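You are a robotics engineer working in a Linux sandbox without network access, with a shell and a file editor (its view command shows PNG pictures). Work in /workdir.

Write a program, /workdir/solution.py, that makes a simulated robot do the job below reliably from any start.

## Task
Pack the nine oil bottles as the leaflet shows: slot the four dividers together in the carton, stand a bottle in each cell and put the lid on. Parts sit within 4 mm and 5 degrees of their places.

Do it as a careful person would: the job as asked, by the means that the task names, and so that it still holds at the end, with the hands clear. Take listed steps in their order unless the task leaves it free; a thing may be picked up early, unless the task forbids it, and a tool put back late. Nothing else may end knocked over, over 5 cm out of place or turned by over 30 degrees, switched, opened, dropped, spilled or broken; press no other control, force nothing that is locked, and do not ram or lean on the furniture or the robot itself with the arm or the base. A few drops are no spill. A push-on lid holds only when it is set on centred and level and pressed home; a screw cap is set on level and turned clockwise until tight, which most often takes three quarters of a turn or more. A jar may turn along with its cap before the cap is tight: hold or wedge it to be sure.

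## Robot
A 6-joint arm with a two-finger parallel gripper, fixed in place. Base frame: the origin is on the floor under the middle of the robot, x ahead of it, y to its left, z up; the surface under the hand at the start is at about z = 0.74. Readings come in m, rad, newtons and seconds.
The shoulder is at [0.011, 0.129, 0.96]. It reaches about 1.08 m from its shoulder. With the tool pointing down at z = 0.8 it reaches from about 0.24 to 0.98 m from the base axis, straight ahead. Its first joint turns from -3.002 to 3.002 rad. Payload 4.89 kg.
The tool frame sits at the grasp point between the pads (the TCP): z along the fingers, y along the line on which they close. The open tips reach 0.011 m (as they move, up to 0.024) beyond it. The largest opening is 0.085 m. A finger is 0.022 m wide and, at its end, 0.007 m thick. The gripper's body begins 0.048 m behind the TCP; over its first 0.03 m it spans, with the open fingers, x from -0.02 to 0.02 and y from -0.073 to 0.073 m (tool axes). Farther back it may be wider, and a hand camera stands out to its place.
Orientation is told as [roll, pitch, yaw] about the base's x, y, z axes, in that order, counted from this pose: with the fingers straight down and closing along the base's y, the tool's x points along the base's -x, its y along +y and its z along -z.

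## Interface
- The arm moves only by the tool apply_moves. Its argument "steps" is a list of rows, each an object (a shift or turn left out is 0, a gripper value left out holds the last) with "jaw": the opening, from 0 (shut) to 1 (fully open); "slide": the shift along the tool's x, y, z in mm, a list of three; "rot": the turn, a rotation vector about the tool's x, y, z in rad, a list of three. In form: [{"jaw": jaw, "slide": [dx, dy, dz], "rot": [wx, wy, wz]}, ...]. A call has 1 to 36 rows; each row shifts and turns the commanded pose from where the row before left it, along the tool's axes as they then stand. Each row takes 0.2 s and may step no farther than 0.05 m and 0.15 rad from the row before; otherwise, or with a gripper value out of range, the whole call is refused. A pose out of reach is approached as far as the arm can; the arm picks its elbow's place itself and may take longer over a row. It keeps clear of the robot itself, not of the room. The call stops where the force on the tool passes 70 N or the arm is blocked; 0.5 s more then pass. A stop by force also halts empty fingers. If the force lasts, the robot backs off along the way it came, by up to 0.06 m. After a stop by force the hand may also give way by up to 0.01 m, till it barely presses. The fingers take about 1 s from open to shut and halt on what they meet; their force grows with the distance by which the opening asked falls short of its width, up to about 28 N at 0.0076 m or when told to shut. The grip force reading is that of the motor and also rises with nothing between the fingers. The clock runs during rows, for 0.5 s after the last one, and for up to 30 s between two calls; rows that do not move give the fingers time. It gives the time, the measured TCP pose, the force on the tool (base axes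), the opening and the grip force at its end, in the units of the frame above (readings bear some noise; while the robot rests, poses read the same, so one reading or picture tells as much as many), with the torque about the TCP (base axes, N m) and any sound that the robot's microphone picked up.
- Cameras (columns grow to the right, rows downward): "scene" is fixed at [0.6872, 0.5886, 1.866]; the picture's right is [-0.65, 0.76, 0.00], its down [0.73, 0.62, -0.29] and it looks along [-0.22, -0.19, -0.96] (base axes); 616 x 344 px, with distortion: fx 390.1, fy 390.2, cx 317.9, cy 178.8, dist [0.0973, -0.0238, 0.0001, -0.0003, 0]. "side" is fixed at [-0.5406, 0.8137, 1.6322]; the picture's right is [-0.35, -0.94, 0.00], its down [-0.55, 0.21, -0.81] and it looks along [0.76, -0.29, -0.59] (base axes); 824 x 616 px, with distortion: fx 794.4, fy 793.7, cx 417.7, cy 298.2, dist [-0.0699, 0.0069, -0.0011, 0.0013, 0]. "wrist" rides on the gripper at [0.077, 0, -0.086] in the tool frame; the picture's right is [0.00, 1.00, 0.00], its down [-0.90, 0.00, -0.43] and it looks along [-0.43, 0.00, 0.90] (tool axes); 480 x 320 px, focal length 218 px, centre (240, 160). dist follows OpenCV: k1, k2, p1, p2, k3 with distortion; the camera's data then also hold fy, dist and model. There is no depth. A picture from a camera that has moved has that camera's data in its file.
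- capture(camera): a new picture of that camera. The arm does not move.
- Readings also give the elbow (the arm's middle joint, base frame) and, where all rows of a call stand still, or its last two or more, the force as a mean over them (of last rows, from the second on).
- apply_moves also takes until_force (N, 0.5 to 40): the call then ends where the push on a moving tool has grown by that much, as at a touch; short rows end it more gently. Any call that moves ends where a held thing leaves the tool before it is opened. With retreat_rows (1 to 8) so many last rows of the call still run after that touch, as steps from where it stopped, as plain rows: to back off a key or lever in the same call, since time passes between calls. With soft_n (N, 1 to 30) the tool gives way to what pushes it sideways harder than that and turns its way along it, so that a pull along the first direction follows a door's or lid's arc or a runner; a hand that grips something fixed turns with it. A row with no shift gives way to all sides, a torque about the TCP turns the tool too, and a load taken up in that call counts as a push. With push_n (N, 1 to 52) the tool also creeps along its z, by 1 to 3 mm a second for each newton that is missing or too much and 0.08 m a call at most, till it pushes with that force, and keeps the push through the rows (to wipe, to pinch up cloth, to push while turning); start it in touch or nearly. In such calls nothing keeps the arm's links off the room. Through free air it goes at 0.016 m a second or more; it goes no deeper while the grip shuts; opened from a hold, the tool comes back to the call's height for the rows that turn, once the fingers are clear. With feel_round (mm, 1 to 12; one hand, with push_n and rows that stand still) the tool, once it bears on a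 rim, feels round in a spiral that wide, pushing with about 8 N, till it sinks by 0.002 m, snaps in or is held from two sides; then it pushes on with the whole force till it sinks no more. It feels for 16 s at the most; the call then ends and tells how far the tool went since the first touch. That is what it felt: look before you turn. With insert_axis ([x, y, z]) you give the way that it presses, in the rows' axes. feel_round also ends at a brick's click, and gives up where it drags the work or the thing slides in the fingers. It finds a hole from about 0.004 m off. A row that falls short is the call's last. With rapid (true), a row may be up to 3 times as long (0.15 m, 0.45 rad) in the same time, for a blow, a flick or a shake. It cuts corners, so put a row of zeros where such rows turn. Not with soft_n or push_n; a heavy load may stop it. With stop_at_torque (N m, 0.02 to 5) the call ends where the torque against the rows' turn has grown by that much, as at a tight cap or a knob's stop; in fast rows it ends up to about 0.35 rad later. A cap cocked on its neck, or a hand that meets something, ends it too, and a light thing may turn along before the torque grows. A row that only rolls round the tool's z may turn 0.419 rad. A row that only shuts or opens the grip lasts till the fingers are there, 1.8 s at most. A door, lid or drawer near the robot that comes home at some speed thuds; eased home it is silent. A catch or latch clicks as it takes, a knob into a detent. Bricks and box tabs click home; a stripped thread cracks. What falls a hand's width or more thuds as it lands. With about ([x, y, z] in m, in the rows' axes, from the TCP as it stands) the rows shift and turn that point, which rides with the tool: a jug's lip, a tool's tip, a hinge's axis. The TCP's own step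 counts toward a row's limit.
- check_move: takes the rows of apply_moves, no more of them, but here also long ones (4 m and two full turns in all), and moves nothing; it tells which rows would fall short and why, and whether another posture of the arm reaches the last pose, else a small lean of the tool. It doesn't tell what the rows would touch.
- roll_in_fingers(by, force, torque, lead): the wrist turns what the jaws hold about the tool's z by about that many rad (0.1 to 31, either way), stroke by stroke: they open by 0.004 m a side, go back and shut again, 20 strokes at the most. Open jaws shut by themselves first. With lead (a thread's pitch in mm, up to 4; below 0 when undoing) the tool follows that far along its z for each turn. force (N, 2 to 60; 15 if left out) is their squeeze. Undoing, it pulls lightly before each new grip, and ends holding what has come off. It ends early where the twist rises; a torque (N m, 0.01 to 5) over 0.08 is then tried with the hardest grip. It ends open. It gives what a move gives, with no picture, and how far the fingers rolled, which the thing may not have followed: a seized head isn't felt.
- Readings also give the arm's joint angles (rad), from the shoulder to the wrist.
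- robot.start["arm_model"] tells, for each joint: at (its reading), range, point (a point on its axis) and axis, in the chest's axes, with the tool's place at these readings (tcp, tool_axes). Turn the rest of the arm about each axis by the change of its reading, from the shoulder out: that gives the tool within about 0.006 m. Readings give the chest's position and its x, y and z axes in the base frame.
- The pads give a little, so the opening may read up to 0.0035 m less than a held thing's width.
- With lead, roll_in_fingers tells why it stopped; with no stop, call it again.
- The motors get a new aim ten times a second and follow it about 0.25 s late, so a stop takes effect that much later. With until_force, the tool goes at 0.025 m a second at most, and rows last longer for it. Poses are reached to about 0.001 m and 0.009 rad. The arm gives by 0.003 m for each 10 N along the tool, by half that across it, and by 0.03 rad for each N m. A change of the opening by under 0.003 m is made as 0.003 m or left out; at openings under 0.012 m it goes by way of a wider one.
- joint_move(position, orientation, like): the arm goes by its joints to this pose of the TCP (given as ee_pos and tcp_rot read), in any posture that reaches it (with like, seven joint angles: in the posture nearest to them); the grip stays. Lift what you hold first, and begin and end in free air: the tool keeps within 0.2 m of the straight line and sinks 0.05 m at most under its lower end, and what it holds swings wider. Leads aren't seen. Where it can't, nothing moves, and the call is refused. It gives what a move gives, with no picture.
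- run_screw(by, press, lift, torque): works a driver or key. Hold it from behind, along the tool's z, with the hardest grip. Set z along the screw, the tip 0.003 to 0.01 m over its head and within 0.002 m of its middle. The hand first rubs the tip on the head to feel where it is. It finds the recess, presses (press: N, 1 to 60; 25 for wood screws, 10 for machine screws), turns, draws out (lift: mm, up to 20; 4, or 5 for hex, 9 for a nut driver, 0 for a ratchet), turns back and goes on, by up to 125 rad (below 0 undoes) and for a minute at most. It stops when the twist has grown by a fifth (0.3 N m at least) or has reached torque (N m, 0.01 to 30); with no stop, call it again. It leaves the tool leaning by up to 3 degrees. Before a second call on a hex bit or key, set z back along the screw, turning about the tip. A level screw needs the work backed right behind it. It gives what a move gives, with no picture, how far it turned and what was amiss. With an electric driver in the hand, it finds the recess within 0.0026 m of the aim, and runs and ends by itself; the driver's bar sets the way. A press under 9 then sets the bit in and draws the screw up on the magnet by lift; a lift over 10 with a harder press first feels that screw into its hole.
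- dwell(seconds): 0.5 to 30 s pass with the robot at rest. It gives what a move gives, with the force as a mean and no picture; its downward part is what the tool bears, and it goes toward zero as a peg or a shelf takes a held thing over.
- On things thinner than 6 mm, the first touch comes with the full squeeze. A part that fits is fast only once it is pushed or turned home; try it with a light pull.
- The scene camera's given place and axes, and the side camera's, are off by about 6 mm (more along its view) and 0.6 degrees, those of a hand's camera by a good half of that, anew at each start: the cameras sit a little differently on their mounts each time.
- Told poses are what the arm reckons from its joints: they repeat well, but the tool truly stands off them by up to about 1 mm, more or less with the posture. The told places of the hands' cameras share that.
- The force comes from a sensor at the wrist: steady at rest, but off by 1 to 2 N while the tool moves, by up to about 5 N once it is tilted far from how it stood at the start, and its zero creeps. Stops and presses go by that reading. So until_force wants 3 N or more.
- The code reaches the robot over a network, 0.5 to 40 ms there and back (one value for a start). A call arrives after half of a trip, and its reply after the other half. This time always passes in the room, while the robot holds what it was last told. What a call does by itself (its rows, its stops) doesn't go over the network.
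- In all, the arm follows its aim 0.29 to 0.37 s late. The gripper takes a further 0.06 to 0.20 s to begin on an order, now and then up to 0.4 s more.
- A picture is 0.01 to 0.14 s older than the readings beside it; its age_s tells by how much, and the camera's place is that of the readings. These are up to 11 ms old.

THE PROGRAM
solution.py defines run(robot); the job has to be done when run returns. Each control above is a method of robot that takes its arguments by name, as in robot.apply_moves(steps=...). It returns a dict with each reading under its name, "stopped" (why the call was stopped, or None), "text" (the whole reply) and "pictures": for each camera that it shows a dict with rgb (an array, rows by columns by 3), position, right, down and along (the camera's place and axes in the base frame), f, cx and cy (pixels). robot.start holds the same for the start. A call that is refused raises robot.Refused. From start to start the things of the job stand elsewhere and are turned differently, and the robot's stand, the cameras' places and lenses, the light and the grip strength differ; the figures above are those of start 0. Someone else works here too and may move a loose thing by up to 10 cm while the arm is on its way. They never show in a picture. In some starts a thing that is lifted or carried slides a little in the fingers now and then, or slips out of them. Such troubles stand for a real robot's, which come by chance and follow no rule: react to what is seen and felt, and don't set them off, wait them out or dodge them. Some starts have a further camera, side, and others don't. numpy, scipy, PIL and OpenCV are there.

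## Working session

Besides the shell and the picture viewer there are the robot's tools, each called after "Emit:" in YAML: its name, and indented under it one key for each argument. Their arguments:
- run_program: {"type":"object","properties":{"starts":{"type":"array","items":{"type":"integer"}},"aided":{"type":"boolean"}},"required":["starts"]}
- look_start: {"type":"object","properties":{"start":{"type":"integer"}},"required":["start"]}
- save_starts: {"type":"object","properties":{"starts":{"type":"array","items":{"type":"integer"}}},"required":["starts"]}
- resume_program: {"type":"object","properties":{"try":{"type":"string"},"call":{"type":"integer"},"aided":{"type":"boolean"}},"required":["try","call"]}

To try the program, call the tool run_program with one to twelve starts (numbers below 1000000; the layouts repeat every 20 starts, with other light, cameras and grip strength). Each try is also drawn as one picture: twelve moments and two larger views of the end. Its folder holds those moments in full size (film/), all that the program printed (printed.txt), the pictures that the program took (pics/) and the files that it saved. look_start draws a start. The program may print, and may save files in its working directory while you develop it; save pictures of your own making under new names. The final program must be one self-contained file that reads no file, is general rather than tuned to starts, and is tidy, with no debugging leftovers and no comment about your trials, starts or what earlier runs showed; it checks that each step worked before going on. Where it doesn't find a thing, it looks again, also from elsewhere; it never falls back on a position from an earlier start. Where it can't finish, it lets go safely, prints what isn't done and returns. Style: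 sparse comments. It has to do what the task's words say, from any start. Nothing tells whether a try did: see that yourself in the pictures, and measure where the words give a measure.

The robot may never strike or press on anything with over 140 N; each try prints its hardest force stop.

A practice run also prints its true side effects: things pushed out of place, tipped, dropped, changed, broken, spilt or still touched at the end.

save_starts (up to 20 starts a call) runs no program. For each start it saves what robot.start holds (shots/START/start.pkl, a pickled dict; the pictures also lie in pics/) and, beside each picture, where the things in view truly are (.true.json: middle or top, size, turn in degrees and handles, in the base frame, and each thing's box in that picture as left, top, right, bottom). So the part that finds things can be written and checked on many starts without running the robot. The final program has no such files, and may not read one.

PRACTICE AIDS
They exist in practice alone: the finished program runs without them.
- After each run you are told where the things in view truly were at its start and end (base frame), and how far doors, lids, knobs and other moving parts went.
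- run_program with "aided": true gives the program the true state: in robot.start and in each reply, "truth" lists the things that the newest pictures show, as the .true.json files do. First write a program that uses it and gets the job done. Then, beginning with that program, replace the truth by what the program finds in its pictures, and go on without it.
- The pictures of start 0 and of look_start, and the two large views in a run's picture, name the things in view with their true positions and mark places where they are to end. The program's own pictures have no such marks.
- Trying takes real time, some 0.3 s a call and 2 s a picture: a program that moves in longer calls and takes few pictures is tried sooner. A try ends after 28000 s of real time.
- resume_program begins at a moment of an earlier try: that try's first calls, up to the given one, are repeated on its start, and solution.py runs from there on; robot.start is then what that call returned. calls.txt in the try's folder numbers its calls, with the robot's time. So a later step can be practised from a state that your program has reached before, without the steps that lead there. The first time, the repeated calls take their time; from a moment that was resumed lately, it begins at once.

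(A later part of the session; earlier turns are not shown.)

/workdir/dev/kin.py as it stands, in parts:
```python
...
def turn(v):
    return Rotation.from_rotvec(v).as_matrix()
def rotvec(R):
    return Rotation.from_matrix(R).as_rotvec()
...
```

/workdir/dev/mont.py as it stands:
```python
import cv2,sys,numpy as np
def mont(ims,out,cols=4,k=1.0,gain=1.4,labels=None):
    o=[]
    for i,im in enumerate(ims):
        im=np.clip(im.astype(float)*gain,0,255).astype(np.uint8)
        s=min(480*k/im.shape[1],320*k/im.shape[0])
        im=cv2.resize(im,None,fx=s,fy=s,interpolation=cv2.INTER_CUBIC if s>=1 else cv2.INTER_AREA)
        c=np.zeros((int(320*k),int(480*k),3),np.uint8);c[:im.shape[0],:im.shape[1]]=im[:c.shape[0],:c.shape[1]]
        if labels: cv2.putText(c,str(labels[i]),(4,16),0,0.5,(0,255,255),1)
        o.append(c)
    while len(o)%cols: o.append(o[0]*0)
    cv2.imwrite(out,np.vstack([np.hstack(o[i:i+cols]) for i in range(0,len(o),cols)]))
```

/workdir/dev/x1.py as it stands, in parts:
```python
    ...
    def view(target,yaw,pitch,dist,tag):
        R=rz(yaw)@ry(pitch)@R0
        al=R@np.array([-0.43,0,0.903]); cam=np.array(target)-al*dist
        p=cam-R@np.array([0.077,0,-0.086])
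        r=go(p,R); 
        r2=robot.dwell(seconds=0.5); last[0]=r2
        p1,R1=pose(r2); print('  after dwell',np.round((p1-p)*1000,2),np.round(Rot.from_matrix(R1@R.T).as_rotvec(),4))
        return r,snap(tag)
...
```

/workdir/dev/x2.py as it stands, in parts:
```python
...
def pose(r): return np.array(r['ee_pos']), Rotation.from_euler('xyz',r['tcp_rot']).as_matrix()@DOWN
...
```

```bash
cd /workdir; cat > dev/ba.py <<'EOF'
import sys; sys.path.insert(0,'/workdir/dev')
from kin import *
import pickle, cv2
from scipy.ndimage import map_coordinates
from scipy.optimize import least_squares
np.set_printoptions(precision=3,suppress=True,linewidth=200)
def frame(p,R=np.eye(3)):
    T=np.eye(4);T[:3,:3]=R;T[:3,3]=p;return T
def small(x): return frame(x[:3],turn(x[3:6]))
inv=np.linalg.inv
RED=np.array([1.,0,0]);WARM=np.array([1.,-1,0])
def told(w):
    C=np.array([w['right'],w['down'],w['along']]).T
    return frame(w['position'],Rotation.from_matrix(C).as_matrix())
def proj(T,P,f):
    Q=P@T[:3,:3].T+T[:3,3]; return Q[:,:2]/Q[:,2:]*f[0]+f[1:3]
def measure(img,uv,n,sig,W):
    t=np.arange(-W-1,W+1.01,0.25); tan=n[:,::-1]*[1,-1]
    prof=0
    for s in (-1,0,1):
        xy=uv[:,None]+t[None,:,None]*n[:,None]+s*tan[:,None]
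        prof=prof+cv2.remap(img,xy[...,0].astype(np.float32),xy[...,1].astype(np.float32),cv2.INTER_CUBIC,borderMode=cv2.BORDER_REPLICATE)/3
    s=(prof*sig[:,None]).sum(2)
    g=s[:,:-6]-s[:,6:]; tt=t[3:-3]
    k=np.clip(g.argmax(1),1,len(tt)-2); i=np.arange(len(k))
    a,b,c=g[i,k-1],g[i,k],g[i,k+1]
    off=tt[k]+0.25*np.clip(0.5*(a-c)/np.minimum(a-2*b+c,-1e-6),-1,1)
    return off,(b>8)&(k>1)&(k<len(tt)-2)
def segs(lst):
    P=[];D=[];O=[];S=[];K=[]
    for j,(a,b,o,s,n) in enumerate(lst):
        a=np.array(a,float);b=np.array(b,float)
        for t in (np.arange(n)+.5)/n: P.append(a+(b-a)*t);D.append(b-a);O.append(o);S.append(s);K.append(j)
    return map(np.array,(P,D,O,S,K))
def carton(d):
    a,b,h,w,pad,ph,g,gw=d; L=[];V=[]
    for s in (1,-1):
        L+=[((s*a,-b*.93,h),(s*a,b*.93,h),(s,0,0),RED,30),((-a*.93,s*b,h),(a*.93,s*b,h),(0,s,0),RED,30)];V+=[None,None]
        L+=[((s*(a-w),-b*.93,h),(s*(a-w),b*.93,h),(-s,0,0),RED,30),((-a*.85,s*(b-w),h),(a*.85,s*(b-w),h),(0,-s,0),RED,30)];V+=[lambda c,s=s:s*c[0]<a-.015,None]
        L+=[((s*a,-b*.93,0),(s*a,b*.93,0),(s,0,0),WARM,15),((-a*.93,s*b,0),(a*.93,s*b,0),(0,s,0),WARM,15)];V+=[lambda c,s=s:s*c[0]>a+.015,lambda c,s=s:s*c[1]>b+.015]
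        L+=[((s*pad,-b*.85,ph),(s*pad,b*.85,ph),(-s,0,0),RED,20)];V+=[None]
        for u in (1,-1):
            for e in (1,-1):
                L+=[((s*pad,u*g+e*gw,0.02),(s*pad,u*g+e*gw,0.058),(0,-e,0),RED,6)];V+=[lambda c,s=s:s*c[0]<0.02]
    return L,V
def bundle(views,model,d0,T0,free,mount0=np.zeros(6),fitf=False,mfree=True,verbose=True,prior_z=1e-3):
    x=np.r_[np.zeros(6),mount0,np.array(d0)[free],217.6,239.5,159.5]
    def unpack(x):
        d=np.array(d0);d[free]=x[12:-3];return T0@small(x[:6]),small(x[6:12]),d,x[-3:]
    for W in (6,3,2,1.5):
        To,M,d,f=unpack(x);obs=[]
        L,V=model(d);P,D,O,S,K=segs(L)
        for img,Tc in views:
            T=inv(Tc@M)@To;c=inv(T)[:3,3]
            uv=proj(T,P,f);t=proj(T,P+D*1e-3,f)-uv;n=t[:,::-1]*[1,-1];n/=np.linalg.norm(n,axis=1)[:,None]
            n*=np.sign(((proj(T,P+O*1e-4,f)-uv)*n).sum(1))[:,None]
            off,ok=measure(img,uv,n,S,W)
            ok&=np.array([V[k] is None or V[k](c) for k in K])&(uv>3).all(1)&(uv<[476,316]).all(1)
            obs.append((ok,uv+n*off[:,None],n))
        def res(x,split=False):
            To,M,d,f=unpack(x);P=next(iter(segs(model(d)[0])));r=[]
            for (img,Tc),(ok,q,n) in zip(views,obs):
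                r.append(((proj(inv(Tc@M)@To,P,f)-q)*n).sum(1)[ok])
            if split: return r
            return np.concatenate(r+[x[2:3]/prior_z,x[3:5]/1e-4,(x[6:12]-mount0)/(0.005 if mfree else 1e-6),(x[-3:]-[217.6,239.5,159.5])/(5 if fitf else 1e-4),(x[12:-3]-np.array(d0)[free])/.01])
        x=least_squares(res,x,loss='cauchy',f_scale=max(.3,W/4),x_scale='jac').x
    To,M,d,f=unpack(x)
    if verbose:
        print('pos',To[:3,3]*1000,'yaw',np.degrees(rotvec(To[:3,:3])[2]),'mount',x[6:12]*1000,'dims',d*1000,'f',f)
        print('  mad',[round(float(np.median(np.abs(r))),2) for r in res(x,True)],[len(r) for r in res(x,True)])
    return To,x[6:12],d,obs
if __name__=='__main__':
    st,L=pickle.load(open('runs/003_start0/log.pkl','rb'))
    MOUNT=frame([0.0768,0,-0.0865],turn([-0.3488,-0.3488,1.5424]))
    vs=[(s['pictures']['wrist']['rgb'].astype(np.float32),told(s['pictures']['wrist'])) for t,s,r in L]
    vs2=[]
    for (img,Tc),(t,s,r) in zip(vs,L):
        T=Tc@inv(MOUNT); print((T[:3,3]-r['ee_pos'])*1000); T[:3,3]=r['ee_pos']; vs2.append((img,T@MOUNT))
    T0=frame([0.568,0.452,0.74],turn([0,0,np.radians(-47)]))
    d0=[.091,.084,.072,.003,.081,.068,.0275,.002]
    for v in (vs,vs2):
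        v=[v[i] for i in (0,1,2,3,4,5,11,12)]
        bundle(v,carton,d0,T0,[3,4,5,6,7])
        bundle(v,carton,d0,T0,[0,1,2,3,4,5,6,7])
        bundle(v,carton,d0,T0,[3,4,5,6,7],fitf=True)
EOF
python3 dev/ba.py
```

```text
[-0.132  0.76  -0.007]
[-0.155  0.661 -0.196]
[-0.251  0.89  -0.174]
[-0.367  0.409  0.185]
[-0.076  0.619  0.198]
[-0.303  0.917  0.008]
[-0.446  0.853  0.116]
[ 0.099  0.817 -0.158]
[-0.147  0.73   0.017]
[-0.145  0.923  0.025]
[-0.438  0.773  0.237]
[-0.189  0.586 -0.29 ]
[-0.022  0.689  0.351]
pos [567.873 452.903 741.528] yaw -47.244281520338525 mount [ 3.073  0.448  2.26   1.057 -2.704 -1.115] dims [91.    84.    72.     3.173 80.578 65.827 27.475  1.732] f [217.6 239.5 159.5]
  mad [0.21, 0.16, 0.16, 0.15, 0.3, 0.22, 0.21, 0.25] [270, 263, 291, 272, 174, 276, 253, 176]
pos [567.841 452.944 739.953] yaw -47.23479873060664 mount [ 3.217  0.352  2.823  0.883 -3.237 -1.314] dims [90.684 83.728 73.548  3.065 80.482 67.165 27.417  1.729] f [217.6 239.5 159.5]
  mad [0.21, 0.17, 0.13, 0.15, 0.24, 0.23, 0.21, 0.19] [270, 263, 290, 271, 174, 278, 251, 176]
pos [567.889 452.911 742.086] yaw -47.2381494665808 mount [ 3.271  0.508  1.226  4.503 -3.259 -0.969] dims [91.    84.    72.     3.149 80.581 65.87  27.457  1.744] f [218.084 239.535 158.505]
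  mad [0.2, 0.16, 0.15, 0.14, 0.32, 0.21, 0.21, 0.2] [270, 262, 290, 272, 175, 277, 252, 177]
pos [568.12  452.291 741.206] yaw -47.16767332345766 mount [ 3.178  0.364  2.423  1.037 -2.506 -1.812] dims [91.    84.    72.     3.092 80.666 65.774 27.482  1.723] f [217.6 239.5 159.5]
  mad [0.24, 0.17, 0.15, 0.19, 0.34, 0.2, 0.24, 0.22] [270, 263, 291, 272, 175, 277, 253, 177]
pos [568.127 452.278 739.976] yaw -47.1706250917898 mount [ 3.194  0.473  2.253  1.208 -2.575 -1.742] dims [90.974 83.967 73.441  3.071 80.677 67.155 27.487  1.73 ] f [217.6 239.5 159.5]
  mad [0.23, 0.17, 0.15, 0.19, 0.31, 0.18, 0.23, 0.24] [270, 263, 290, 272, 175, 278, 252, 176]
pos [568.093 452.297 741.085] yaw -47.16943124060664 mount [ 2.848  0.382  2.189  1.335 -3.628 -1.596] dims [91.    84.    72.     3.103 80.658 65.762 27.48   1.749] f [217.969 238.936 159.488]
  mad [0.23, 0.17, 0.14, 0.2, 0.29, 0.19, 0.22, 0.19] [270, 263, 291, 272, 175, 276, 252, 177]
```

```bash
cd /workdir; cat > dev/ba2.py <<'EOF'
from ba import *
from mont import mont
st,L=pickle.load(open('runs/003_start0/log.pkl','rb'))
T0=frame([0.568,0.452,0.74],turn([0,0,np.radians(-47)]))
d0=[.091,.084,.072,.003,.081,.068,.0275,.002]
for gam in (1,1.5,2.2):
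    vs=[(((s['pictures']['wrist']['rgb']/100.)**gam*100/gam).astype(np.float32),told(s['pictures']['wrist'])) for t,s,r in L]
    v=[vs[i] for i in (0,1,2,3,4,5,11,12)]
    print(gam)
    bundle(v,carton,d0,T0,[0,1,2,3,4,5,6,7])
    To,m,d,obs=bundle(v,carton,d0,T0,[3,4,5,6,7])
def lid(d):
    a,b,h,ha,hb,H=d;L=[];V=[]
    for s in (1,-1):
        L+=[((s*a,-b*.93,h),(s*a,b*.93,h),(s,0,0),RED,30),((-a*.93,s*b,h),(a*.93,s*b,h),(0,s,0),RED,30)];V+=[None,None]
        L+=[((s*a,-b*.93,0),(s*a,b*.93,0),(s,0,0),WARM,15),((-a*.93,s*b,0),(a*.93,s*b,0),(0,s,0),WARM,15)];V+=[lambda c,s=s:s*c[0]>a+.015,lambda c,s=s:s*c[1]>b+.015]
        B=np.array([0,0,1.])
        L+=[((s*ha,-hb*.5,H),(s*ha,hb*.5,H),(s,0,0),B,4),((-ha*.9,s*hb,H),(ha*.9,s*hb,H),(0,s,0),B,20)];V+=[lambda c,s=s:s*c[0]<ha,lambda c,s=s:s*c[1]<hb]
    return L,V
def lid2(d):
    a,b,h,ha,hb,H,H0=d
    L,V=lid(d[:6]);B=np.array([0,0,1.])
    for s in (1,-1): L+=[((-ha*.7,s*hb,H0),(ha*.7,s*hb,H0),(0,s,0),B,20)];V+=[lambda c,s=s:s*c[1]>hb+.01]
    return L,V
Tl=frame([0.822,0.319,0.74],turn([0,0,np.radians(-65)]))
bundle([vs[i] for i in (3,6,8,9,10)],lid2,[.096,.089,.07,.048,.006,.099,.089],Tl,[0,1,2,3,4,5,6],m,mfree=False,prior_z=1e-5)
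# bottle profile: overlay
def draw(img,T,P,col,k=4):
    uv=proj(T,np.array(P),np.array([217.6,239.5,159.5]))
    for u in uv: cv2.circle(img,(int((u[0]+.5)*k),int((u[1]+.5)*k)),1,col,-1)
outs=[]
for i,b in ((4,(0.44,0.517)),(12,(0.44,0.517)),(12,(0.449,0.615)),(6,(0.513,0.277)),(3,(0.449,0.615)),(3,(0.44,0.517))):
    img,Tc=vs[i];Tc=Tc@small(m);c=Tc[:3,3];b=np.array([*b,0.74])
    d=b-c;d[2]=0;d/=np.linalg.norm(d);t=np.array([-d[1],d[0],0])
    Y,Z=np.meshgrid(np.arange(-35,35,.2)/1000,np.arange(135,-25,-.2)/1000)
    P=b+Y[...,None]*t+Z[...,None]*UP
    uv=proj(inv(Tc),P.reshape(-1,3),np.array([217.6,239.5,159.5])).reshape(*Y.shape,2).astype(np.float32)
    o=cv2.remap(L[i][1]['pictures']['wrist']['rgb'][...,::-1].copy(),uv[...,0],uv[...,1],cv2.INTER_CUBIC)
    o=np.clip(o*1.7,0,255).astype(np.uint8)
    for z in range(0,120,10): o[int((135-z)*5),::4]=255
    for y in (-23,-14,14,23): o[::4,int((y+35)*5)]=255
    print(np.degrees(np.arctan2(c[2]-.82,np.linalg.norm((b-c)[:2]))))
    outs.append(o)
cv2.imwrite('v/a.png',np.hstack(outs))
EOF
python3 dev/ba2.py
```

```text
1
pos [567.841 452.944 739.953] yaw -47.23479873060664 mount [ 3.217  0.352  2.823  0.883 -3.237 -1.314] dims [90.684 83.728 73.548  3.065 80.482 67.165 27.417  1.729] f [217.6 239.5 159.5]
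  mad [0.21, 0.17, 0.13, 0.15, 0.24, 0.23, 0.21, 0.19] [270, 263, 290, 271, 174, 278, 251, 176]
pos [567.873 452.903 741.528] yaw -47.244281520338525 mount [ 3.073  0.448  2.26   1.057 -2.704 -1.115] dims [91.    84.    72.     3.173 80.578 65.827 27.475  1.732] f [217.6 239.5 159.5]
  mad [0.21, 0.16, 0.16, 0.15, 0.3, 0.22, 0.21, 0.25] [270, 263, 291, 272, 174, 276, 253, 176]
1.5
pos [567.8   452.959 739.821] yaw -47.22769686956161 mount [ 3.303  0.242  3.14   0.821 -3.508 -1.221] dims [90.519 83.578 73.425  2.875 80.557 67.023 27.414  1.879] f [217.6 239.5 159.5]
  mad [0.21, 0.18, 0.12, 0.16, 0.22, 0.2, 0.2, 0.19] [271, 264, 281, 272, 175, 269, 249, 163]
pos [567.849 452.912 741.267] yaw -47.25289482464565 mount [ 3.052  0.443  2.249  1.336 -2.573 -0.775] dims [91.    84.    72.     3.027 80.729 65.882 27.508  1.901] f [217.6 239.5 159.5]
  mad [0.22, 0.16, 0.15, 0.15, 0.27, 0.19, 0.19, 0.32] [271, 264, 283, 271, 175, 268, 248, 160]
2.2
pos [567.756 452.971 739.835] yaw -47.21677296507804 mount [ 3.285  0.216  3.159  0.895 -3.401 -1.282] dims [90.396 83.452 73.35   2.675 80.649 66.929 27.432  2.061] f [217.6 239.5 159.5]
  mad [0.21, 0.19, 0.11, 0.16, 0.24, 0.18, 0.2, 0.16] [265, 264, 264, 270, 167, 257, 232, 128]
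pos [567.81  452.93  741.192] yaw -47.24521107950197 mount [ 2.94   0.382  1.997  1.283 -2.129 -0.624] dims [91.    84.    72.     2.854 80.921 65.774 27.539  2.08 ] f [217.6 239.5 159.5]
  mad [0.21, 0.16, 0.14, 0.15, 0.29, 0.16, 0.19, 0.42] [265, 263, 267, 271, 167, 257, 233, 127]
pos [821.315 319.631 740.   ] yaw -65.17139460712738 mount [ 2.94   0.382  1.997  1.283 -2.129 -0.624] dims [ 95.797  88.85   70.779  51.16    6.089 100.365  92.785] f [217.6 239.5 159.5]
  mad [0.39, 0.17, 0.08, 0.1, 0.19] [3, 143, 64, 183, 164]
43.525125115898405
66.2084983686716
45.610168623677225
45.73901665872784
35.203576578068436
41.331911104268514
```

View /workdir/v/a.png

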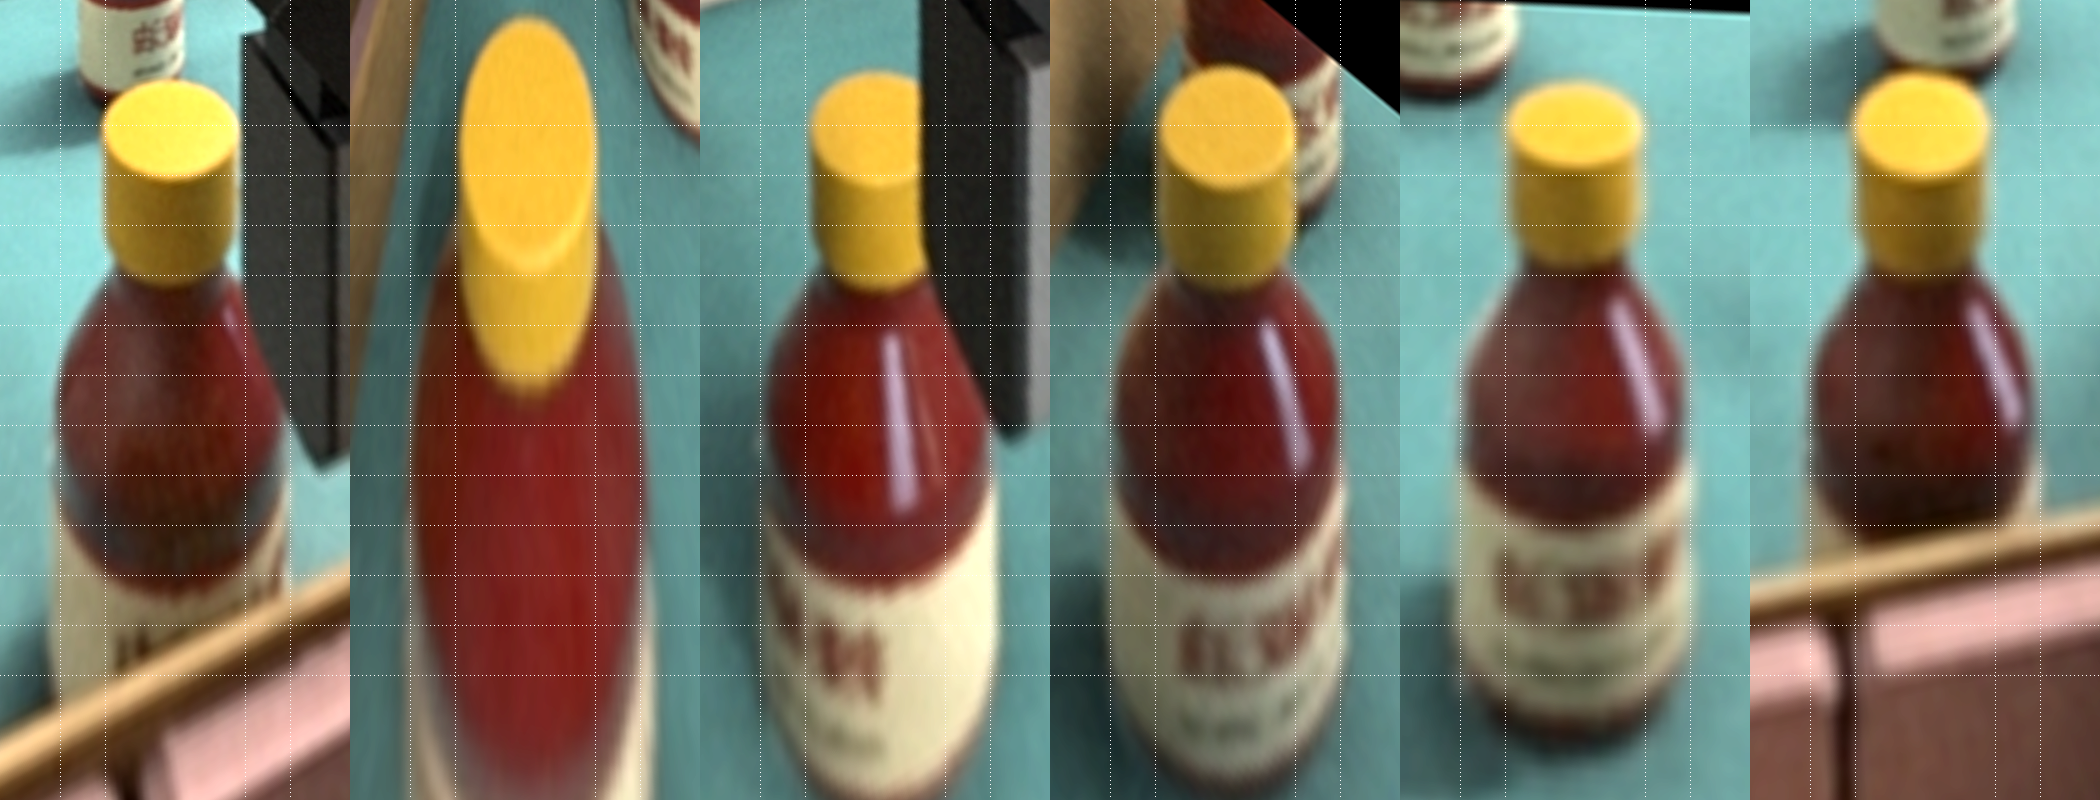

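```bash
cd /workdir; cat > dev/col.py <<'EOF'
import sys; sys.path.insert(0,'/workdir/dev')
from kin import *
import pickle,cv2,json,glob
import numpy as np
np.set_printoptions(precision=2,suppress=True,linewidth=220)
def truth(s):
    th={}
    for f in glob.glob(f'/workdir/shots/{s}/pics/*.true.json'):
        for t in json.load(open(f))['things']: th[(t['name'],tuple(t['centre']))]=t
    o={}
    for t in th.values(): o.setdefault(t['name'],[]).append(t)
    return o
def proj(p,P):
    C=np.array([p['right'],p['down'],p['along']]);Q=(np.array(P)-p['position'])@C.T
    K=np.array([[p['f'],0,p['cx']-.5],[0,p.get('fy',p['f']),p['cy']-.5],[0,0,1]])
    return cv2.projectPoints(Q,np.zeros(3),np.zeros(3),K,np.array(p.get('dist',np.zeros(5))))[0][:,0]
if __name__=='__main__':
  for cam in ('scene','wrist'):
    for s in range(20):
        d=pickle.load(open(f'shots/{s}/start.pkl','rb'));t=truth(s);p=d['pictures'][cam];im=p['rgb'].astype(np.float32)
        def col(P):
            uv=proj(p,P).astype(np.float32);ok=(uv>0).all(1)&(uv<im.shape[1::-1]).all(1)
            if ok.sum()<2: return ' '*22
            c=np.median(cv2.remap(im,uv[ok,0:1].copy(),uv[ok,1:2].copy(),cv2.INTER_LINEAR)[:,0],0)
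            return '%4d %6.2f %6.2f   |'%(c[1],np.log(c[0]/c[1]),np.log(c[2]/c[1]))
        def loc(o,P): return np.array(P)@turn([0,0,np.radians(o['yaw'])]).T+[*o['centre'][:2],0.74]
        l=t['carton lid'][0];c=t['bottle carton'][0]
        print(cam,'%2d'%s,col([[b['centre'][0]+dx,b['centre'][1]+dy,.74] for b in t['oil bottle'] for dx in(-.05,.05) for dy in (-.05,.05)]),
          col(loc(l,[[x,y,.07] for x in(-.06,0,.06) for y in(-.05,.05)])),col(loc(c,[[x,y,.004] for x in(-.02,0,.02) for y in(-.02,.02)])),col([[*b['centre'][:2],.848] for b in t['oil bottle']]))
EOF
python3 dev/col.py
```

```text
scene  0  121  -0.30  -0.02   |   79   0.26  -0.42   |   96   0.29  -0.43   |  137   0.27  -0.72   |
scene  1  102  -0.40   0.10   |  109   0.19  -0.27   |   83   0.21  -0.31   |   40   0.54  -0.21   |
scene  2   87  -0.41  -0.03   |   99   0.22  -0.41   |   93   0.25  -0.45   |  120   0.22  -1.02   |
scene  3   83  -0.43   0.03   |   79   0.23  -0.34   |   75   0.25  -0.37   |   60   0.20  -0.87   |
scene  4   81  -0.44   0.09   |   93   0.13  -0.27   |   61   0.15  -0.29   |   97   0.10  -0.64   |
scene  5   95  -0.36  -0.03   |   89   0.21  -0.39   |   56   0.24  -0.43   |   72  -0.22  -0.09   |
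scene  6  102  -0.41   0.10   |  107   0.18  -0.30   |   91   0.22  -0.29   |  133   0.11  -0.58   |
scene  7  103  -0.33   0.01   |  106   0.22  -0.37   |   86   0.24  -0.39   |  136   0.25  -0.76   |
scene  8  101  -0.42   0.06   |  106   0.17  -0.34   |   66   0.20  -0.36   |  123   0.20  -0.82   |
scene  9   96  -0.35   0.02   |  101   0.20  -0.37   |   84   0.17  -0.26   |  130   0.24  -1.00   |
scene 10   92  -0.43   0.06   |   73   0.19  -0.35   |   80   0.23  -0.35   |   88  -0.15  -0.12   |
scene 11  105  -0.39   0.01   |   96   0.23  -0.40   |   94   0.26  -0.41   |  134   0.21  -0.94   |
scene 12   92  -0.44   0.06   |   88   0.20  -0.32   |   86   0.23  -0.33   |   91   0.23  -0.94   |
scene 13  100  -0.40   0.03   |   91   0.22  -0.37   |   84   0.24  -0.39   |  121   0.22  -0.99   |
scene 14   90  -0.40  -0.00   |   79   0.18  -0.37   |   96   0.22  -0.39   |  120   0.14  -0.64   |
scene 15  110  -0.32   0.02   |  109   0.17  -0.35   |  122   0.20  -0.36   |  138   0.16  -0.65   |
scene 16  103  -0.37   0.03   |   98   0.20  -0.34   |   80   0.21  -0.38   |  124   0.23  -0.81   |
scene 17   94  -0.40   0.04   |   87   0.22  -0.34   |   84   0.26  -0.39   |  123   0.22  -0.81   |
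scene 18  106  -0.43   0.14   |   94   0.16  -0.28   |   99   0.19  -0.27   |  131   0.17  -0.75   |
scene 19  107  -0.45   0.04   |  110   0.19  -0.34   |  103   0.22  -0.34   |  133   0.22  -0.97   |
wrist  0  101  -0.39  -0.03   |   83   0.22  -0.40   |   96   0.27  -0.43   |  135   0.25  -1.14   |
wrist  1   91  -0.43  -0.02   |                          67   0.24  -0.32   |  105   0.27  -0.98   |
wrist  2   87  -0.42  -0.06   |                         102   0.22  -0.44   |  124   0.19  -1.22   |
wrist  3   98  -0.38   0.05   |                          32   0.11  -0.26   |   77   0.16  -0.63   |
wrist  4   88  -0.38   0.04   |   73   0.17  -0.21   |   58   0.21  -0.34   |  114   0.23  -0.97   |
wrist  5   93  -0.35   0.01   |                          66   0.24  -0.41   |  125   0.24  -1.02   |
wrist  6                          30  -0.05   0.09   |   83   0.24  -0.32   |                       
wrist  7   91  -0.38   0.01   |   95   0.18  -0.36   |   75   0.21  -0.38   |  122   0.21  -1.05   |
wrist  8   99  -0.37   0.02   |                          63   0.19  -0.37   |  119   0.19  -0.95   |
wrist  9   86  -0.35   0.04   |   88   0.24  -0.34   |   77   0.27  -0.38   |  119   0.27  -1.05   |
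wrist 10   98  -0.41   0.05   |   93   0.20  -0.34   |  100   0.23  -0.35   |  123   0.23  -1.04   |
wrist 11  111  -0.45  -0.01   |   64   0.17  -0.28   |  107   0.24  -0.41   |  133   0.22  -1.00   |
wrist 12   84  -0.40   0.08   |   84   0.22  -0.30   |   16   0.06   0.14   |   97   0.27  -0.96   |
wrist 13  119  -0.38  -0.09   |  107   0.21  -0.36   |   90   0.13  -0.33   |  157   0.20  -1.03   |
wrist 14   92  -0.11  -0.12   |   97   0.35  -0.44   |  113   0.38  -0.48   |  143   0.37  -1.09   |
wrist 15  126  -0.37   0.05   |  124   0.16  -0.33   |  135   0.18  -0.36   |  170   0.19  -1.03   |
wrist 16   89  -0.34   0.00   |                          73   0.21  -0.39   |  100   0.22  -0.99   |
wrist 17  107  -0.43   0.02   |   39  -0.04   0.01   |  105   0.25  -0.39   |  137   0.23  -1.04   |
wrist 18  116  -0.44   0.12   |  105   0.17  -0.26   |  112   0.17  -0.28   |  104   0.14  -0.61   |
wrist 19   98  -0.45  -0.02   |                         109   0.16  -0.32   |  123   0.17  -0.81   |
```

```bash
mkdir -p /workdir/src; cd /workdir; cat > src/10_base.py <<'EOF'
"""Packs nine oil bottles: dividers into the carton, a bottle into each cell, lid on.

Poses are 4 x 4 matrices in the base frame, lengths in metres. A part's frame has its
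origin in the middle of its underside, x along its length and z up.
"""
from collections import namedtuple
from functools import cached_property
from itertools import product

import cv2
import numpy as np
from scipy.linalg import eigh
from scipy.spatial.transform import Rotation

inv, norm = np.linalg.inv, np.linalg.norm
X, Y, Z = np.eye(3)

TABLE = 0.74
CARTON = np.array([0.091, 0.084, 0.072])  # half length, half width, height
WALL, FLOOR, PITCH = 0.003, 0.004, 0.055
PAD_FACE, PAD_TOP = 0.081, 0.066
LONG = np.array([0.087, 0.0015, 0.064])
CROSS = np.array([0.080, 0.0015, 0.064])
STAND_FLOOR, STAND_PITCH = 0.006, 0.034
LID = np.array([0.096, 0.089, 0.070])
HANDLE = np.array([0.051, 0.006, 0.099])
HANDLE_UNDERSIDE = 0.091
BODY_RADIUS, CAP_RADIUS = 0.023, 0.0133
LABEL_TOP, SHOULDER, CAP_FOOT, BOTTLE_TOP = 0.044, 0.054, 0.089, 0.108


class Failed(Exception):
    """A step did not work."""


# ---------------------------------------------------------------- geometry

def move(v):
    T = np.eye(4)
    T[:3, 3] = v
    return T


def turn(v):
    T = np.eye(4)
    T[:3, :3] = cv2.Rodrigues(np.array(v, float))[0]
    return T


def nudge(x):
    return move(x[:3]) @ turn(x[3:6])


def rotvec(T):
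    return Rotation.from_matrix(T[:3, :3]).as_rotvec()


def apply(T, points):
    return np.asarray(points) @ T[:3, :3].T + T[:3, 3]


def unit(v):
    return v / np.maximum(norm(v, axis=-1, keepdims=True), 1e-12)


def wrap(angle, period=2 * np.pi):
    return (angle + period / 2) % period - period / 2


def heading(T):
    return np.arctan2(T[1, 0], T[0, 0])


def standing(xy, z, yaw=0.0):
    return move([xy[0], xy[1], z]) @ turn(Z * yaw)


def apart(A, B):
    """Level distance between two poses."""
    return norm(A[:2, 3] - B[:2, 3])


def lean(T):
    return np.arccos(np.clip(T[2, 2], -1, 1))


def corners(size, foot=0.0):
    return np.array(list(product((-size[0], size[0]), (-size[1], size[1]), (foot, size[2]))))


def ring(radius, z, count=16):
    a = np.linspace(0, 2 * np.pi, count, endpoint=False)
    return np.c_[radius * np.cos(a), radius * np.sin(a), np.full(count, z)]


def ramp(value, low, high):
    return np.clip((value - low) / (high - low), 0, 1)


DOWN = turn(Y * np.pi)
MOUNT = move([0.0768, 0, -0.0865]) @ turn([-0.3488, -0.3488, 1.5424])

EOF
cat > src/20_view.py <<'EOF'

# ---------------------------------------------------------------- pictures

class View:
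    """A picture with its camera."""

    def __init__(self, picture):
        self.raw = picture["rgb"].astype(np.float32)
        axes = np.array([picture[k] for k in ("right", "down", "along")]).T
        self.pose = move(picture["position"])
        self.pose[:3, :3] = Rotation.from_matrix(axes).as_matrix()
        self.focal = np.array([picture["f"], picture.get("fy", picture["f"])])
        self.centre = np.array([picture["cx"], picture["cy"]]) - 0.5
        self.dist = picture.get("dist")
        self.free = np.zeros(self.raw.shape[:2], np.float32)
        self.free[2:-2, 2:-2] = 1

    def pixels(self, local):
        """Pixels of points given in the camera's frame."""
        xy = np.clip(local[..., :2] / np.maximum(local[..., 2:], 1e-3), -1.6, 1.6)
        if self.dist is not None:
            r2 = (xy * xy).sum(-1, keepdims=True)
            xy = xy * (1 + self.dist[0] * r2 + self.dist[1] * r2 * r2)
        return xy * self.focal + self.centre

    def project(self, points):
        return self.pixels(apply(inv(self.pose), points))

    def hide(self, points, margin=3):
        """Leave the outline of these points out of later measurements."""
        hull = cv2.convexHull(np.round(self.project(points)).astype(np.int32))
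        cv2.fillConvexPoly(self.free, hull, 0)
        cv2.polylines(self.free, [hull], True, 0, 2 * margin)

    def sees(self, points):
        return sample(self.free, self.project(points)[None])[0] > 0.99

    @cached_property
    def rgb(self):
        """The picture with colour and brightness balanced on the teal table."""
        r, g, b = np.moveaxis(cv2.blur(self.raw, (5, 5)) + 1, 2, 0)
        teal = (r < 0.83 * g) & (b < 1.25 * g) & (b > 0.75 * g) & (g > 45)
        if teal.mean() < 0.04:
            return self.raw
        level = np.median(g[teal])
        cast = np.array([np.median((r / g)[teal]) / 0.67, 1, np.median((b / g)[teal]) / 1.02])
        return self.raw * (np.clip(100 / level, 0.7, 1.5) / cast**0.8).astype(np.float32)

    @cached_property
    def classes(self):
        r, g, b = np.moveaxis(np.log(cv2.GaussianBlur(self.rgb, (0, 0), 0.6) + 4), 2, 0)
        warm, blue = r - g, b - g
        lit = ramp(g, 3.0, 3.5)
        red = ramp(warm, 0.42, 0.6)
        yellow = ramp(blue, -0.55, -0.75) * ramp(g, 3.7, 4.1) * (1 - red)
        brown = ramp(warm, 0.04, 0.13) * (1 - red) * (1 - yellow) * lit
        pink = brown * ramp(blue + 0.5 * warm, -0.12, 0.0) * ramp(warm, 0.12, 0.2)
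        return {
            "table": ramp(warm, -0.12, -0.25),
            "card": brown * ramp(blue, -0.1, -0.2),
            "carton": brown,
            "pink": pink,
            "yellow": yellow,
            "red": red,
            "pale": ramp(np.abs(warm - 0.02), 0.17, 0.1) * ramp(blue, -0.24, -0.16) * ramp(g, 3.7, 4.1),
            "white": ramp(np.abs(warm), 0.17, 0.1) * ramp(blue, -0.24, -0.14) * ramp(g, 4.4, 4.7),
            "bright": r,
        }


def sample(image, uv, method=cv2.INTER_LINEAR):
    return cv2.remap(image, uv.astype(np.float32), None, method)


# ---------------------------------------------------------------- finding parts by their colours

# A pattern is a list of level patches (colour, height, x, y, half length, half width, weight).

def both_ends(colour, z, x, y, half_x, half_y, weight):
    return [(colour, z, s * x, s * y, half_x, half_y, weight / 2) for s in (1, -1)]


def surround(colour, z, size, weight, gap=0.007, half=0.005):
    return (both_ends(colour, z, size[0] + gap, 0, half, size[1], weight / 2)
            + both_ends(colour, z, 0, size[1] + gap, size[0], half, weight / 2))


def box_pattern(colour, size, foot=0.0):
    pattern = []
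    for z in (foot, foot + size[2]):
        pattern += surround(colour, z, size, 0.5, gap=-0.005, half=0.004)
        pattern += surround(colour, z, size, -0.3)
    return pattern


def lid_pattern(foot=0.0):
    return (box_pattern("card", LID, foot)
            + both_ends("card", foot + LID[2], 0, 0.055, 0.08, 0.025, 0.4)
            + [("white", foot + HANDLE[2], 0, 0, 0.047, 0.004, 0.6)])


CARTON_PATTERN = (box_pattern("carton", CARTON)
                  + both_ends("pink", PAD_TOP, 0.0835, 0, 0.003, 0.07, 0.7)
                  + [("table", CARTON[2], 0, 0, 0.08, 0.07, -0.6),
                     ("white", CARTON[2], 0, 0, 0.08, 0.07, -0.6)])

STAND_PATTERN = (
    [(colour, z, 0, y * STAND_PITCH, 0.075, 0.002, 0.125) for z in (0.068, 0.058)
     for colour, y in (("card", -1.5), ("card", -0.5), ("pale", 0.5), ("pale", 1.5))]
    + surround("table", 0.035, (0.087, 0.06), 0.4, gap=0.03, half=0.01))

BOTTLE_PATTERN = [("yellow", BOTTLE_TOP, 0, 0, 0.01, 0.01, 0.5),
                  ("yellow", CAP_FOOT, 0, 0, 0.01, 0.01, 0.5),
                  ("table", SHOULDER, 0, 0, 0.015, 0.015, -0.5),
                  ("white", SHOULDER, 0, 0, 0.015, 0.015, -0.5)]


def divider_pattern(size, foot):
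    z, colour = foot + size[2], "card" if size is LONG else "pale"
    return ([(colour, z, 0, 0, size[0], 0.0008, 1.0), ("bright", z, 0, 0, size[0], 0.0008, 0.8)]
            + both_ends("bright", z, 0, 0.004, size[0], 0.0008, -0.8)
            + both_ends(colour, z, size[0] - 0.005, 0, 0.005, 0.0008, 0.3)
            + both_ends(colour, z, size[0] + 0.006, 0, 0.005, 0.0008, -0.3))


def search(view, pattern, table, centre, reach, cell, yaws, count=1, spacing=0.04):
    """The best places of a pattern within reach of centre, as (score, xy, yaw)."""
    size = max(np.hypot(abs(p[2]) + p[4], abs(p[3]) + p[5]) for p in pattern)
    inner = int(reach / cell)
    outer = inner + int(size / cell) + 2
    steps = np.arange(-outer, outer + 1) * cell
    grid = np.stack(np.meshgrid(steps, steps), -1) + centre
    planes = {}
    for colour, z in {p[:2] for p in pattern}:
        uv = view.project(np.dstack([grid, np.full(grid.shape[:2], table + z)]))
        image = view.classes[colour].astype(np.float32)
        unseen = np.median(image) if colour == "bright" else 0.2
        planes[colour, z] = sample((image - unseen) * view.free, uv) + np.float32(unseen)

    core = slice(outer - inner, outer + inner + 1)
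    offsets = grid[core, core] - centre
    penalty = 10 * (norm(offsets, axis=2) > reach)
    found = []
    for yaw in yaws:
        M = cv2.getRotationMatrix2D((outer, outer), np.degrees(yaw), 1)
        turned = {key: cv2.warpAffine(plane, M, plane.shape) for key, plane in planes.items()}
        score = -penalty.astype(np.float32)
        for colour, z, x, y, half_x, half_y, weight in pattern:
            mean = cv2.blur(turned[colour, z], (2 * int(half_x / cell) + 1, 2 * int(half_y / cell) + 1))
            i, j = round(y / cell), round(x / cell)
            score += weight * mean[core.start + i:core.stop + i, core.start + j:core.stop + j]
        for _ in range(count):
            _, best, _, (j, i) = cv2.minMaxLoc(score)
            found.append((best, centre + turn(Z * yaw)[:2, :2] @ offsets[i, j], yaw))
            cv2.circle(score, (j, i), int(spacing / cell), -10, -1)
    kept = []
    for hit in sorted(found, key=lambda h: -h[0]):
        if len(kept) < count and all(norm(hit[1] - k[1]) > spacing for k in kept):
            kept.append(hit)
    return kept

EOF
cat > dev/lib.py <<'EOF'
import glob,pickle,json,time,sys,os
sys.path.insert(0,'/workdir/dev')
for _f in sorted(glob.glob('/workdir/src/*.py')): exec(compile(open(_f).read(),_f,'exec'))
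from mont import mont
np.set_printoptions(precision=2,suppress=True,linewidth=220)
def truth(s):
    th={}
    for f in glob.glob(f'/workdir/shots/{s}/pics/*.true.json'):
        for t in json.load(open(f))['things']: th[(t['name'],tuple(t['centre']))]=t
    o={}
    for t in th.values(): o.setdefault(t['name'],[]).append(t)
    return o
EOF
cat > dev/t1.py <<'EOF'
from lib import *
for s in map(int,sys.argv[1:]) if sys.argv[1:] else range(20):
    d=pickle.load(open(f'/workdir/shots/{s}/start.pkl','rb'));t=truth(s);v=View(d['pictures']['scene'])
    c=np.array([0.68,0.42]);t0=time.time();out=f'{s:2d}'
    ds=t['long divider']+t['cross divider']
    st=dict(centre=np.mean([x['centre'] for x in ds],0),yaw=ds[0]['yaw'])
    for pat,tt,per in ((CARTON_PATTERN,t['bottle carton'][0],np.pi),(lid_pattern(),t['carton lid'][0],np.pi),(STAND_PATTERN,st,2*np.pi)):
        h=search(v,pat,TABLE,c,0.65,0.004,np.arange(0,per,np.radians(5)),count=2,spacing=.12)
        out+=' | %.2f (%.2f) %s %5.1f'%(h[0][0],h[1][0],((h[0][1]-tt['centre'][:2])*1000).round().astype(int),np.degrees(wrap(h[0][2]-np.radians(tt['yaw']),per)))
    h=search(v,BOTTLE_PATTERN,TABLE,c,0.7,0.003,[0],count=11)
    B=np.array([b['centre'][:2] for b in t['oil bottle']])
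    print(out,'|',' '.join('%.2f/%d'%(x[0],norm(B-x[1],axis=1).min()*1000) for x in h[5:]),round(time.time()-t0,1))
EOF
python3 dev/t1.py
```

```text
 0 | 1.29 (0.64) [-1 -9]   2.0 | 1.62 (0.89) [ 2 -9]   0.0 | 1.34 (1.04) [ 4 -6]  -3.0 | 0.42/469 0.42/9 0.38/11 0.28/8 0.18/705 0.18/720 1.2
 1 | 1.17 (0.56) [16  5]  -2.0 | 1.50 (1.16) [14  1]  -4.0 | 1.31 (1.00) [ 8 11]  -2.0 | 0.81/19 0.80/21 0.73/19 0.19/671 0.19/648 0.19/627 1.3
 2 | 1.24 (0.56) [3 2]  -1.0 | 1.56 (0.94) [6 0]   2.0 | 1.35 (0.98) [2 3]   2.0 | 0.71/5 0.71/6 0.64/5 0.63/5 0.10/563 0.10/537 1.3
 3 | 1.26 (0.56) [-3 12]  -1.0 | 1.59 (1.21) [-11   8]  -2.0 | 1.35 (0.97) [-11  13]   2.0 | 0.83/13 0.83/17 0.80/14 0.78/18 0.18/650 0.18/655 1.2
 4 | 1.34 (0.58) [-6 13]  -1.0 | 1.57 (0.97) [-8 17]   2.0 | 1.22 (1.00) [-17  19]   1.0 | 0.90/11 0.88/12 0.88/10 0.67/15 0.18/594 0.13/540 1.3
 5 | 0.96 (0.54) [-12 -14]   3.0 | 1.48 (1.05) [-12 -12]  -2.0 | 1.16 (0.99) [-26  -5]  -2.0 | 0.84/15 0.83/14 0.82/18 0.70/13 0.31/620 0.20/704 1.2
 6 | 1.14 (0.55) [ 9 -8]   0.0 | 1.48 (0.92) [ 8 -6]   1.0 | 1.37 (1.00) [ 3 -4]  -2.0 | 0.89/13 0.89/10 0.89/13 0.88/10 0.20/796 1.3
 7 | 1.35 (0.64) [-10  -4]  -1.0 | 1.71 (0.88) [-7 -7]   0.0 | 1.29 (1.08) [-7 -3]   0.0 | 0.47/4 0.43/6 0.20/4 0.16/420 0.16/428 1.2
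 8 | 1.26 (0.63) [ 7 11]   2.0 | 1.62 (0.87) [11 16]   0.0 | 1.19 (0.99) [ 7 10]  -1.0 | 0.71/10 0.71/13 0.71/11 0.59/8 0.11/484 0.09/307 1.3
 9 | 0.66 (0.51) [353 -47]  65.0 | 1.54 (0.94) [0 9]   1.0 | 0.99 (0.97) [-121 -343] -111.0 | 0.86/3 0.86/6 0.85/4 0.23/513 0.20/651 0.20/714 1.3
10 | 1.04 (0.68) [-17  -7]   1.0 | 1.58 (0.91) [-18  -8]  -1.0 | 1.16 (1.01) [-12  -8]  -2.0 | 0.83/13 0.82/15 0.82/16 0.80/14 0.04/579 0.04/613 1.3
11 | 1.03 (0.58) [-5  3]   0.0 | 1.51 (0.93) [-10   7]   0.0 | 1.28 (1.00) [-13  12]   2.0 | 0.76/4 0.75/4 0.74/7 0.74/5 0.11/543 0.11/518 1.3
12 | 1.09 (0.56) [-1  8]   2.0 | 1.57 (1.04) [-4  7]   1.0 | 1.37 (0.98) [-10  10]   1.0 | 0.89/10 0.89/10 0.88/14 0.87/13 0.17/693 0.17/651 1.3
13 | 1.17 (0.58) [-5 -5]  -2.0 | 1.48 (0.96) [-16   4]  -1.0 | 1.05 (1.00) [-104 -236]  84.0 | 0.67/3 0.65/2 0.64/3 0.39/3 0.23/439 0.19/761 1.3
14 | 1.24 (0.56) [-12   0]   3.0 | 1.50 (1.00) [-16   2]  -3.0 | 1.19 (1.01) [-19  12]   2.0 | 0.83/10 0.79/12 0.77/11 0.74/10 0.18/581 0.12/581 1.2
15 | 1.19 (0.59) [ 3 15]  -1.0 | 1.58 (0.92) [1 7]  -2.0 | 1.15 (0.99) [ 2 11]   0.0 | 0.65/16 0.65/15 0.62/15 0.62/12 0.08/594 0.08/568 1.2
16 | 1.09 (0.66) [ 5 -6]  -1.0 | 1.54 (0.96) [ 0 -4]   1.0 | 1.31 (1.00) [-1  2]  -2.0 | 0.74/10 0.73/9 0.73/6 0.66/8 0.31/510 0.20/853 1.1
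17 | 1.07 (0.57) [9 1]   0.0 | 1.61 (1.06) [10  2]  -1.0 | 1.36 (0.98) [8 2]   0.0 | 0.74/9 0.72/7 0.72/7 0.70/8 0.09/553 0.09/584 1.1
18 | 1.19 (0.61) [ 4 -1]   0.0 | 1.56 (0.88) [ 0 -1]   2.0 | 1.10 (0.98) [-1  2]   1.0 | 0.55/4 0.52/5 0.50/6 0.31/4 0.14/515 0.14/496 1.2
19 | 1.29 (0.56) [3 2]   0.0 | 1.48 (1.07) [-1  2]   0.0 | 1.34 (1.00) [-8  9]   2.0 | 0.80/0 0.80/1 0.74/2 0.73/3 0.14/507 0.10/589 1.2
```

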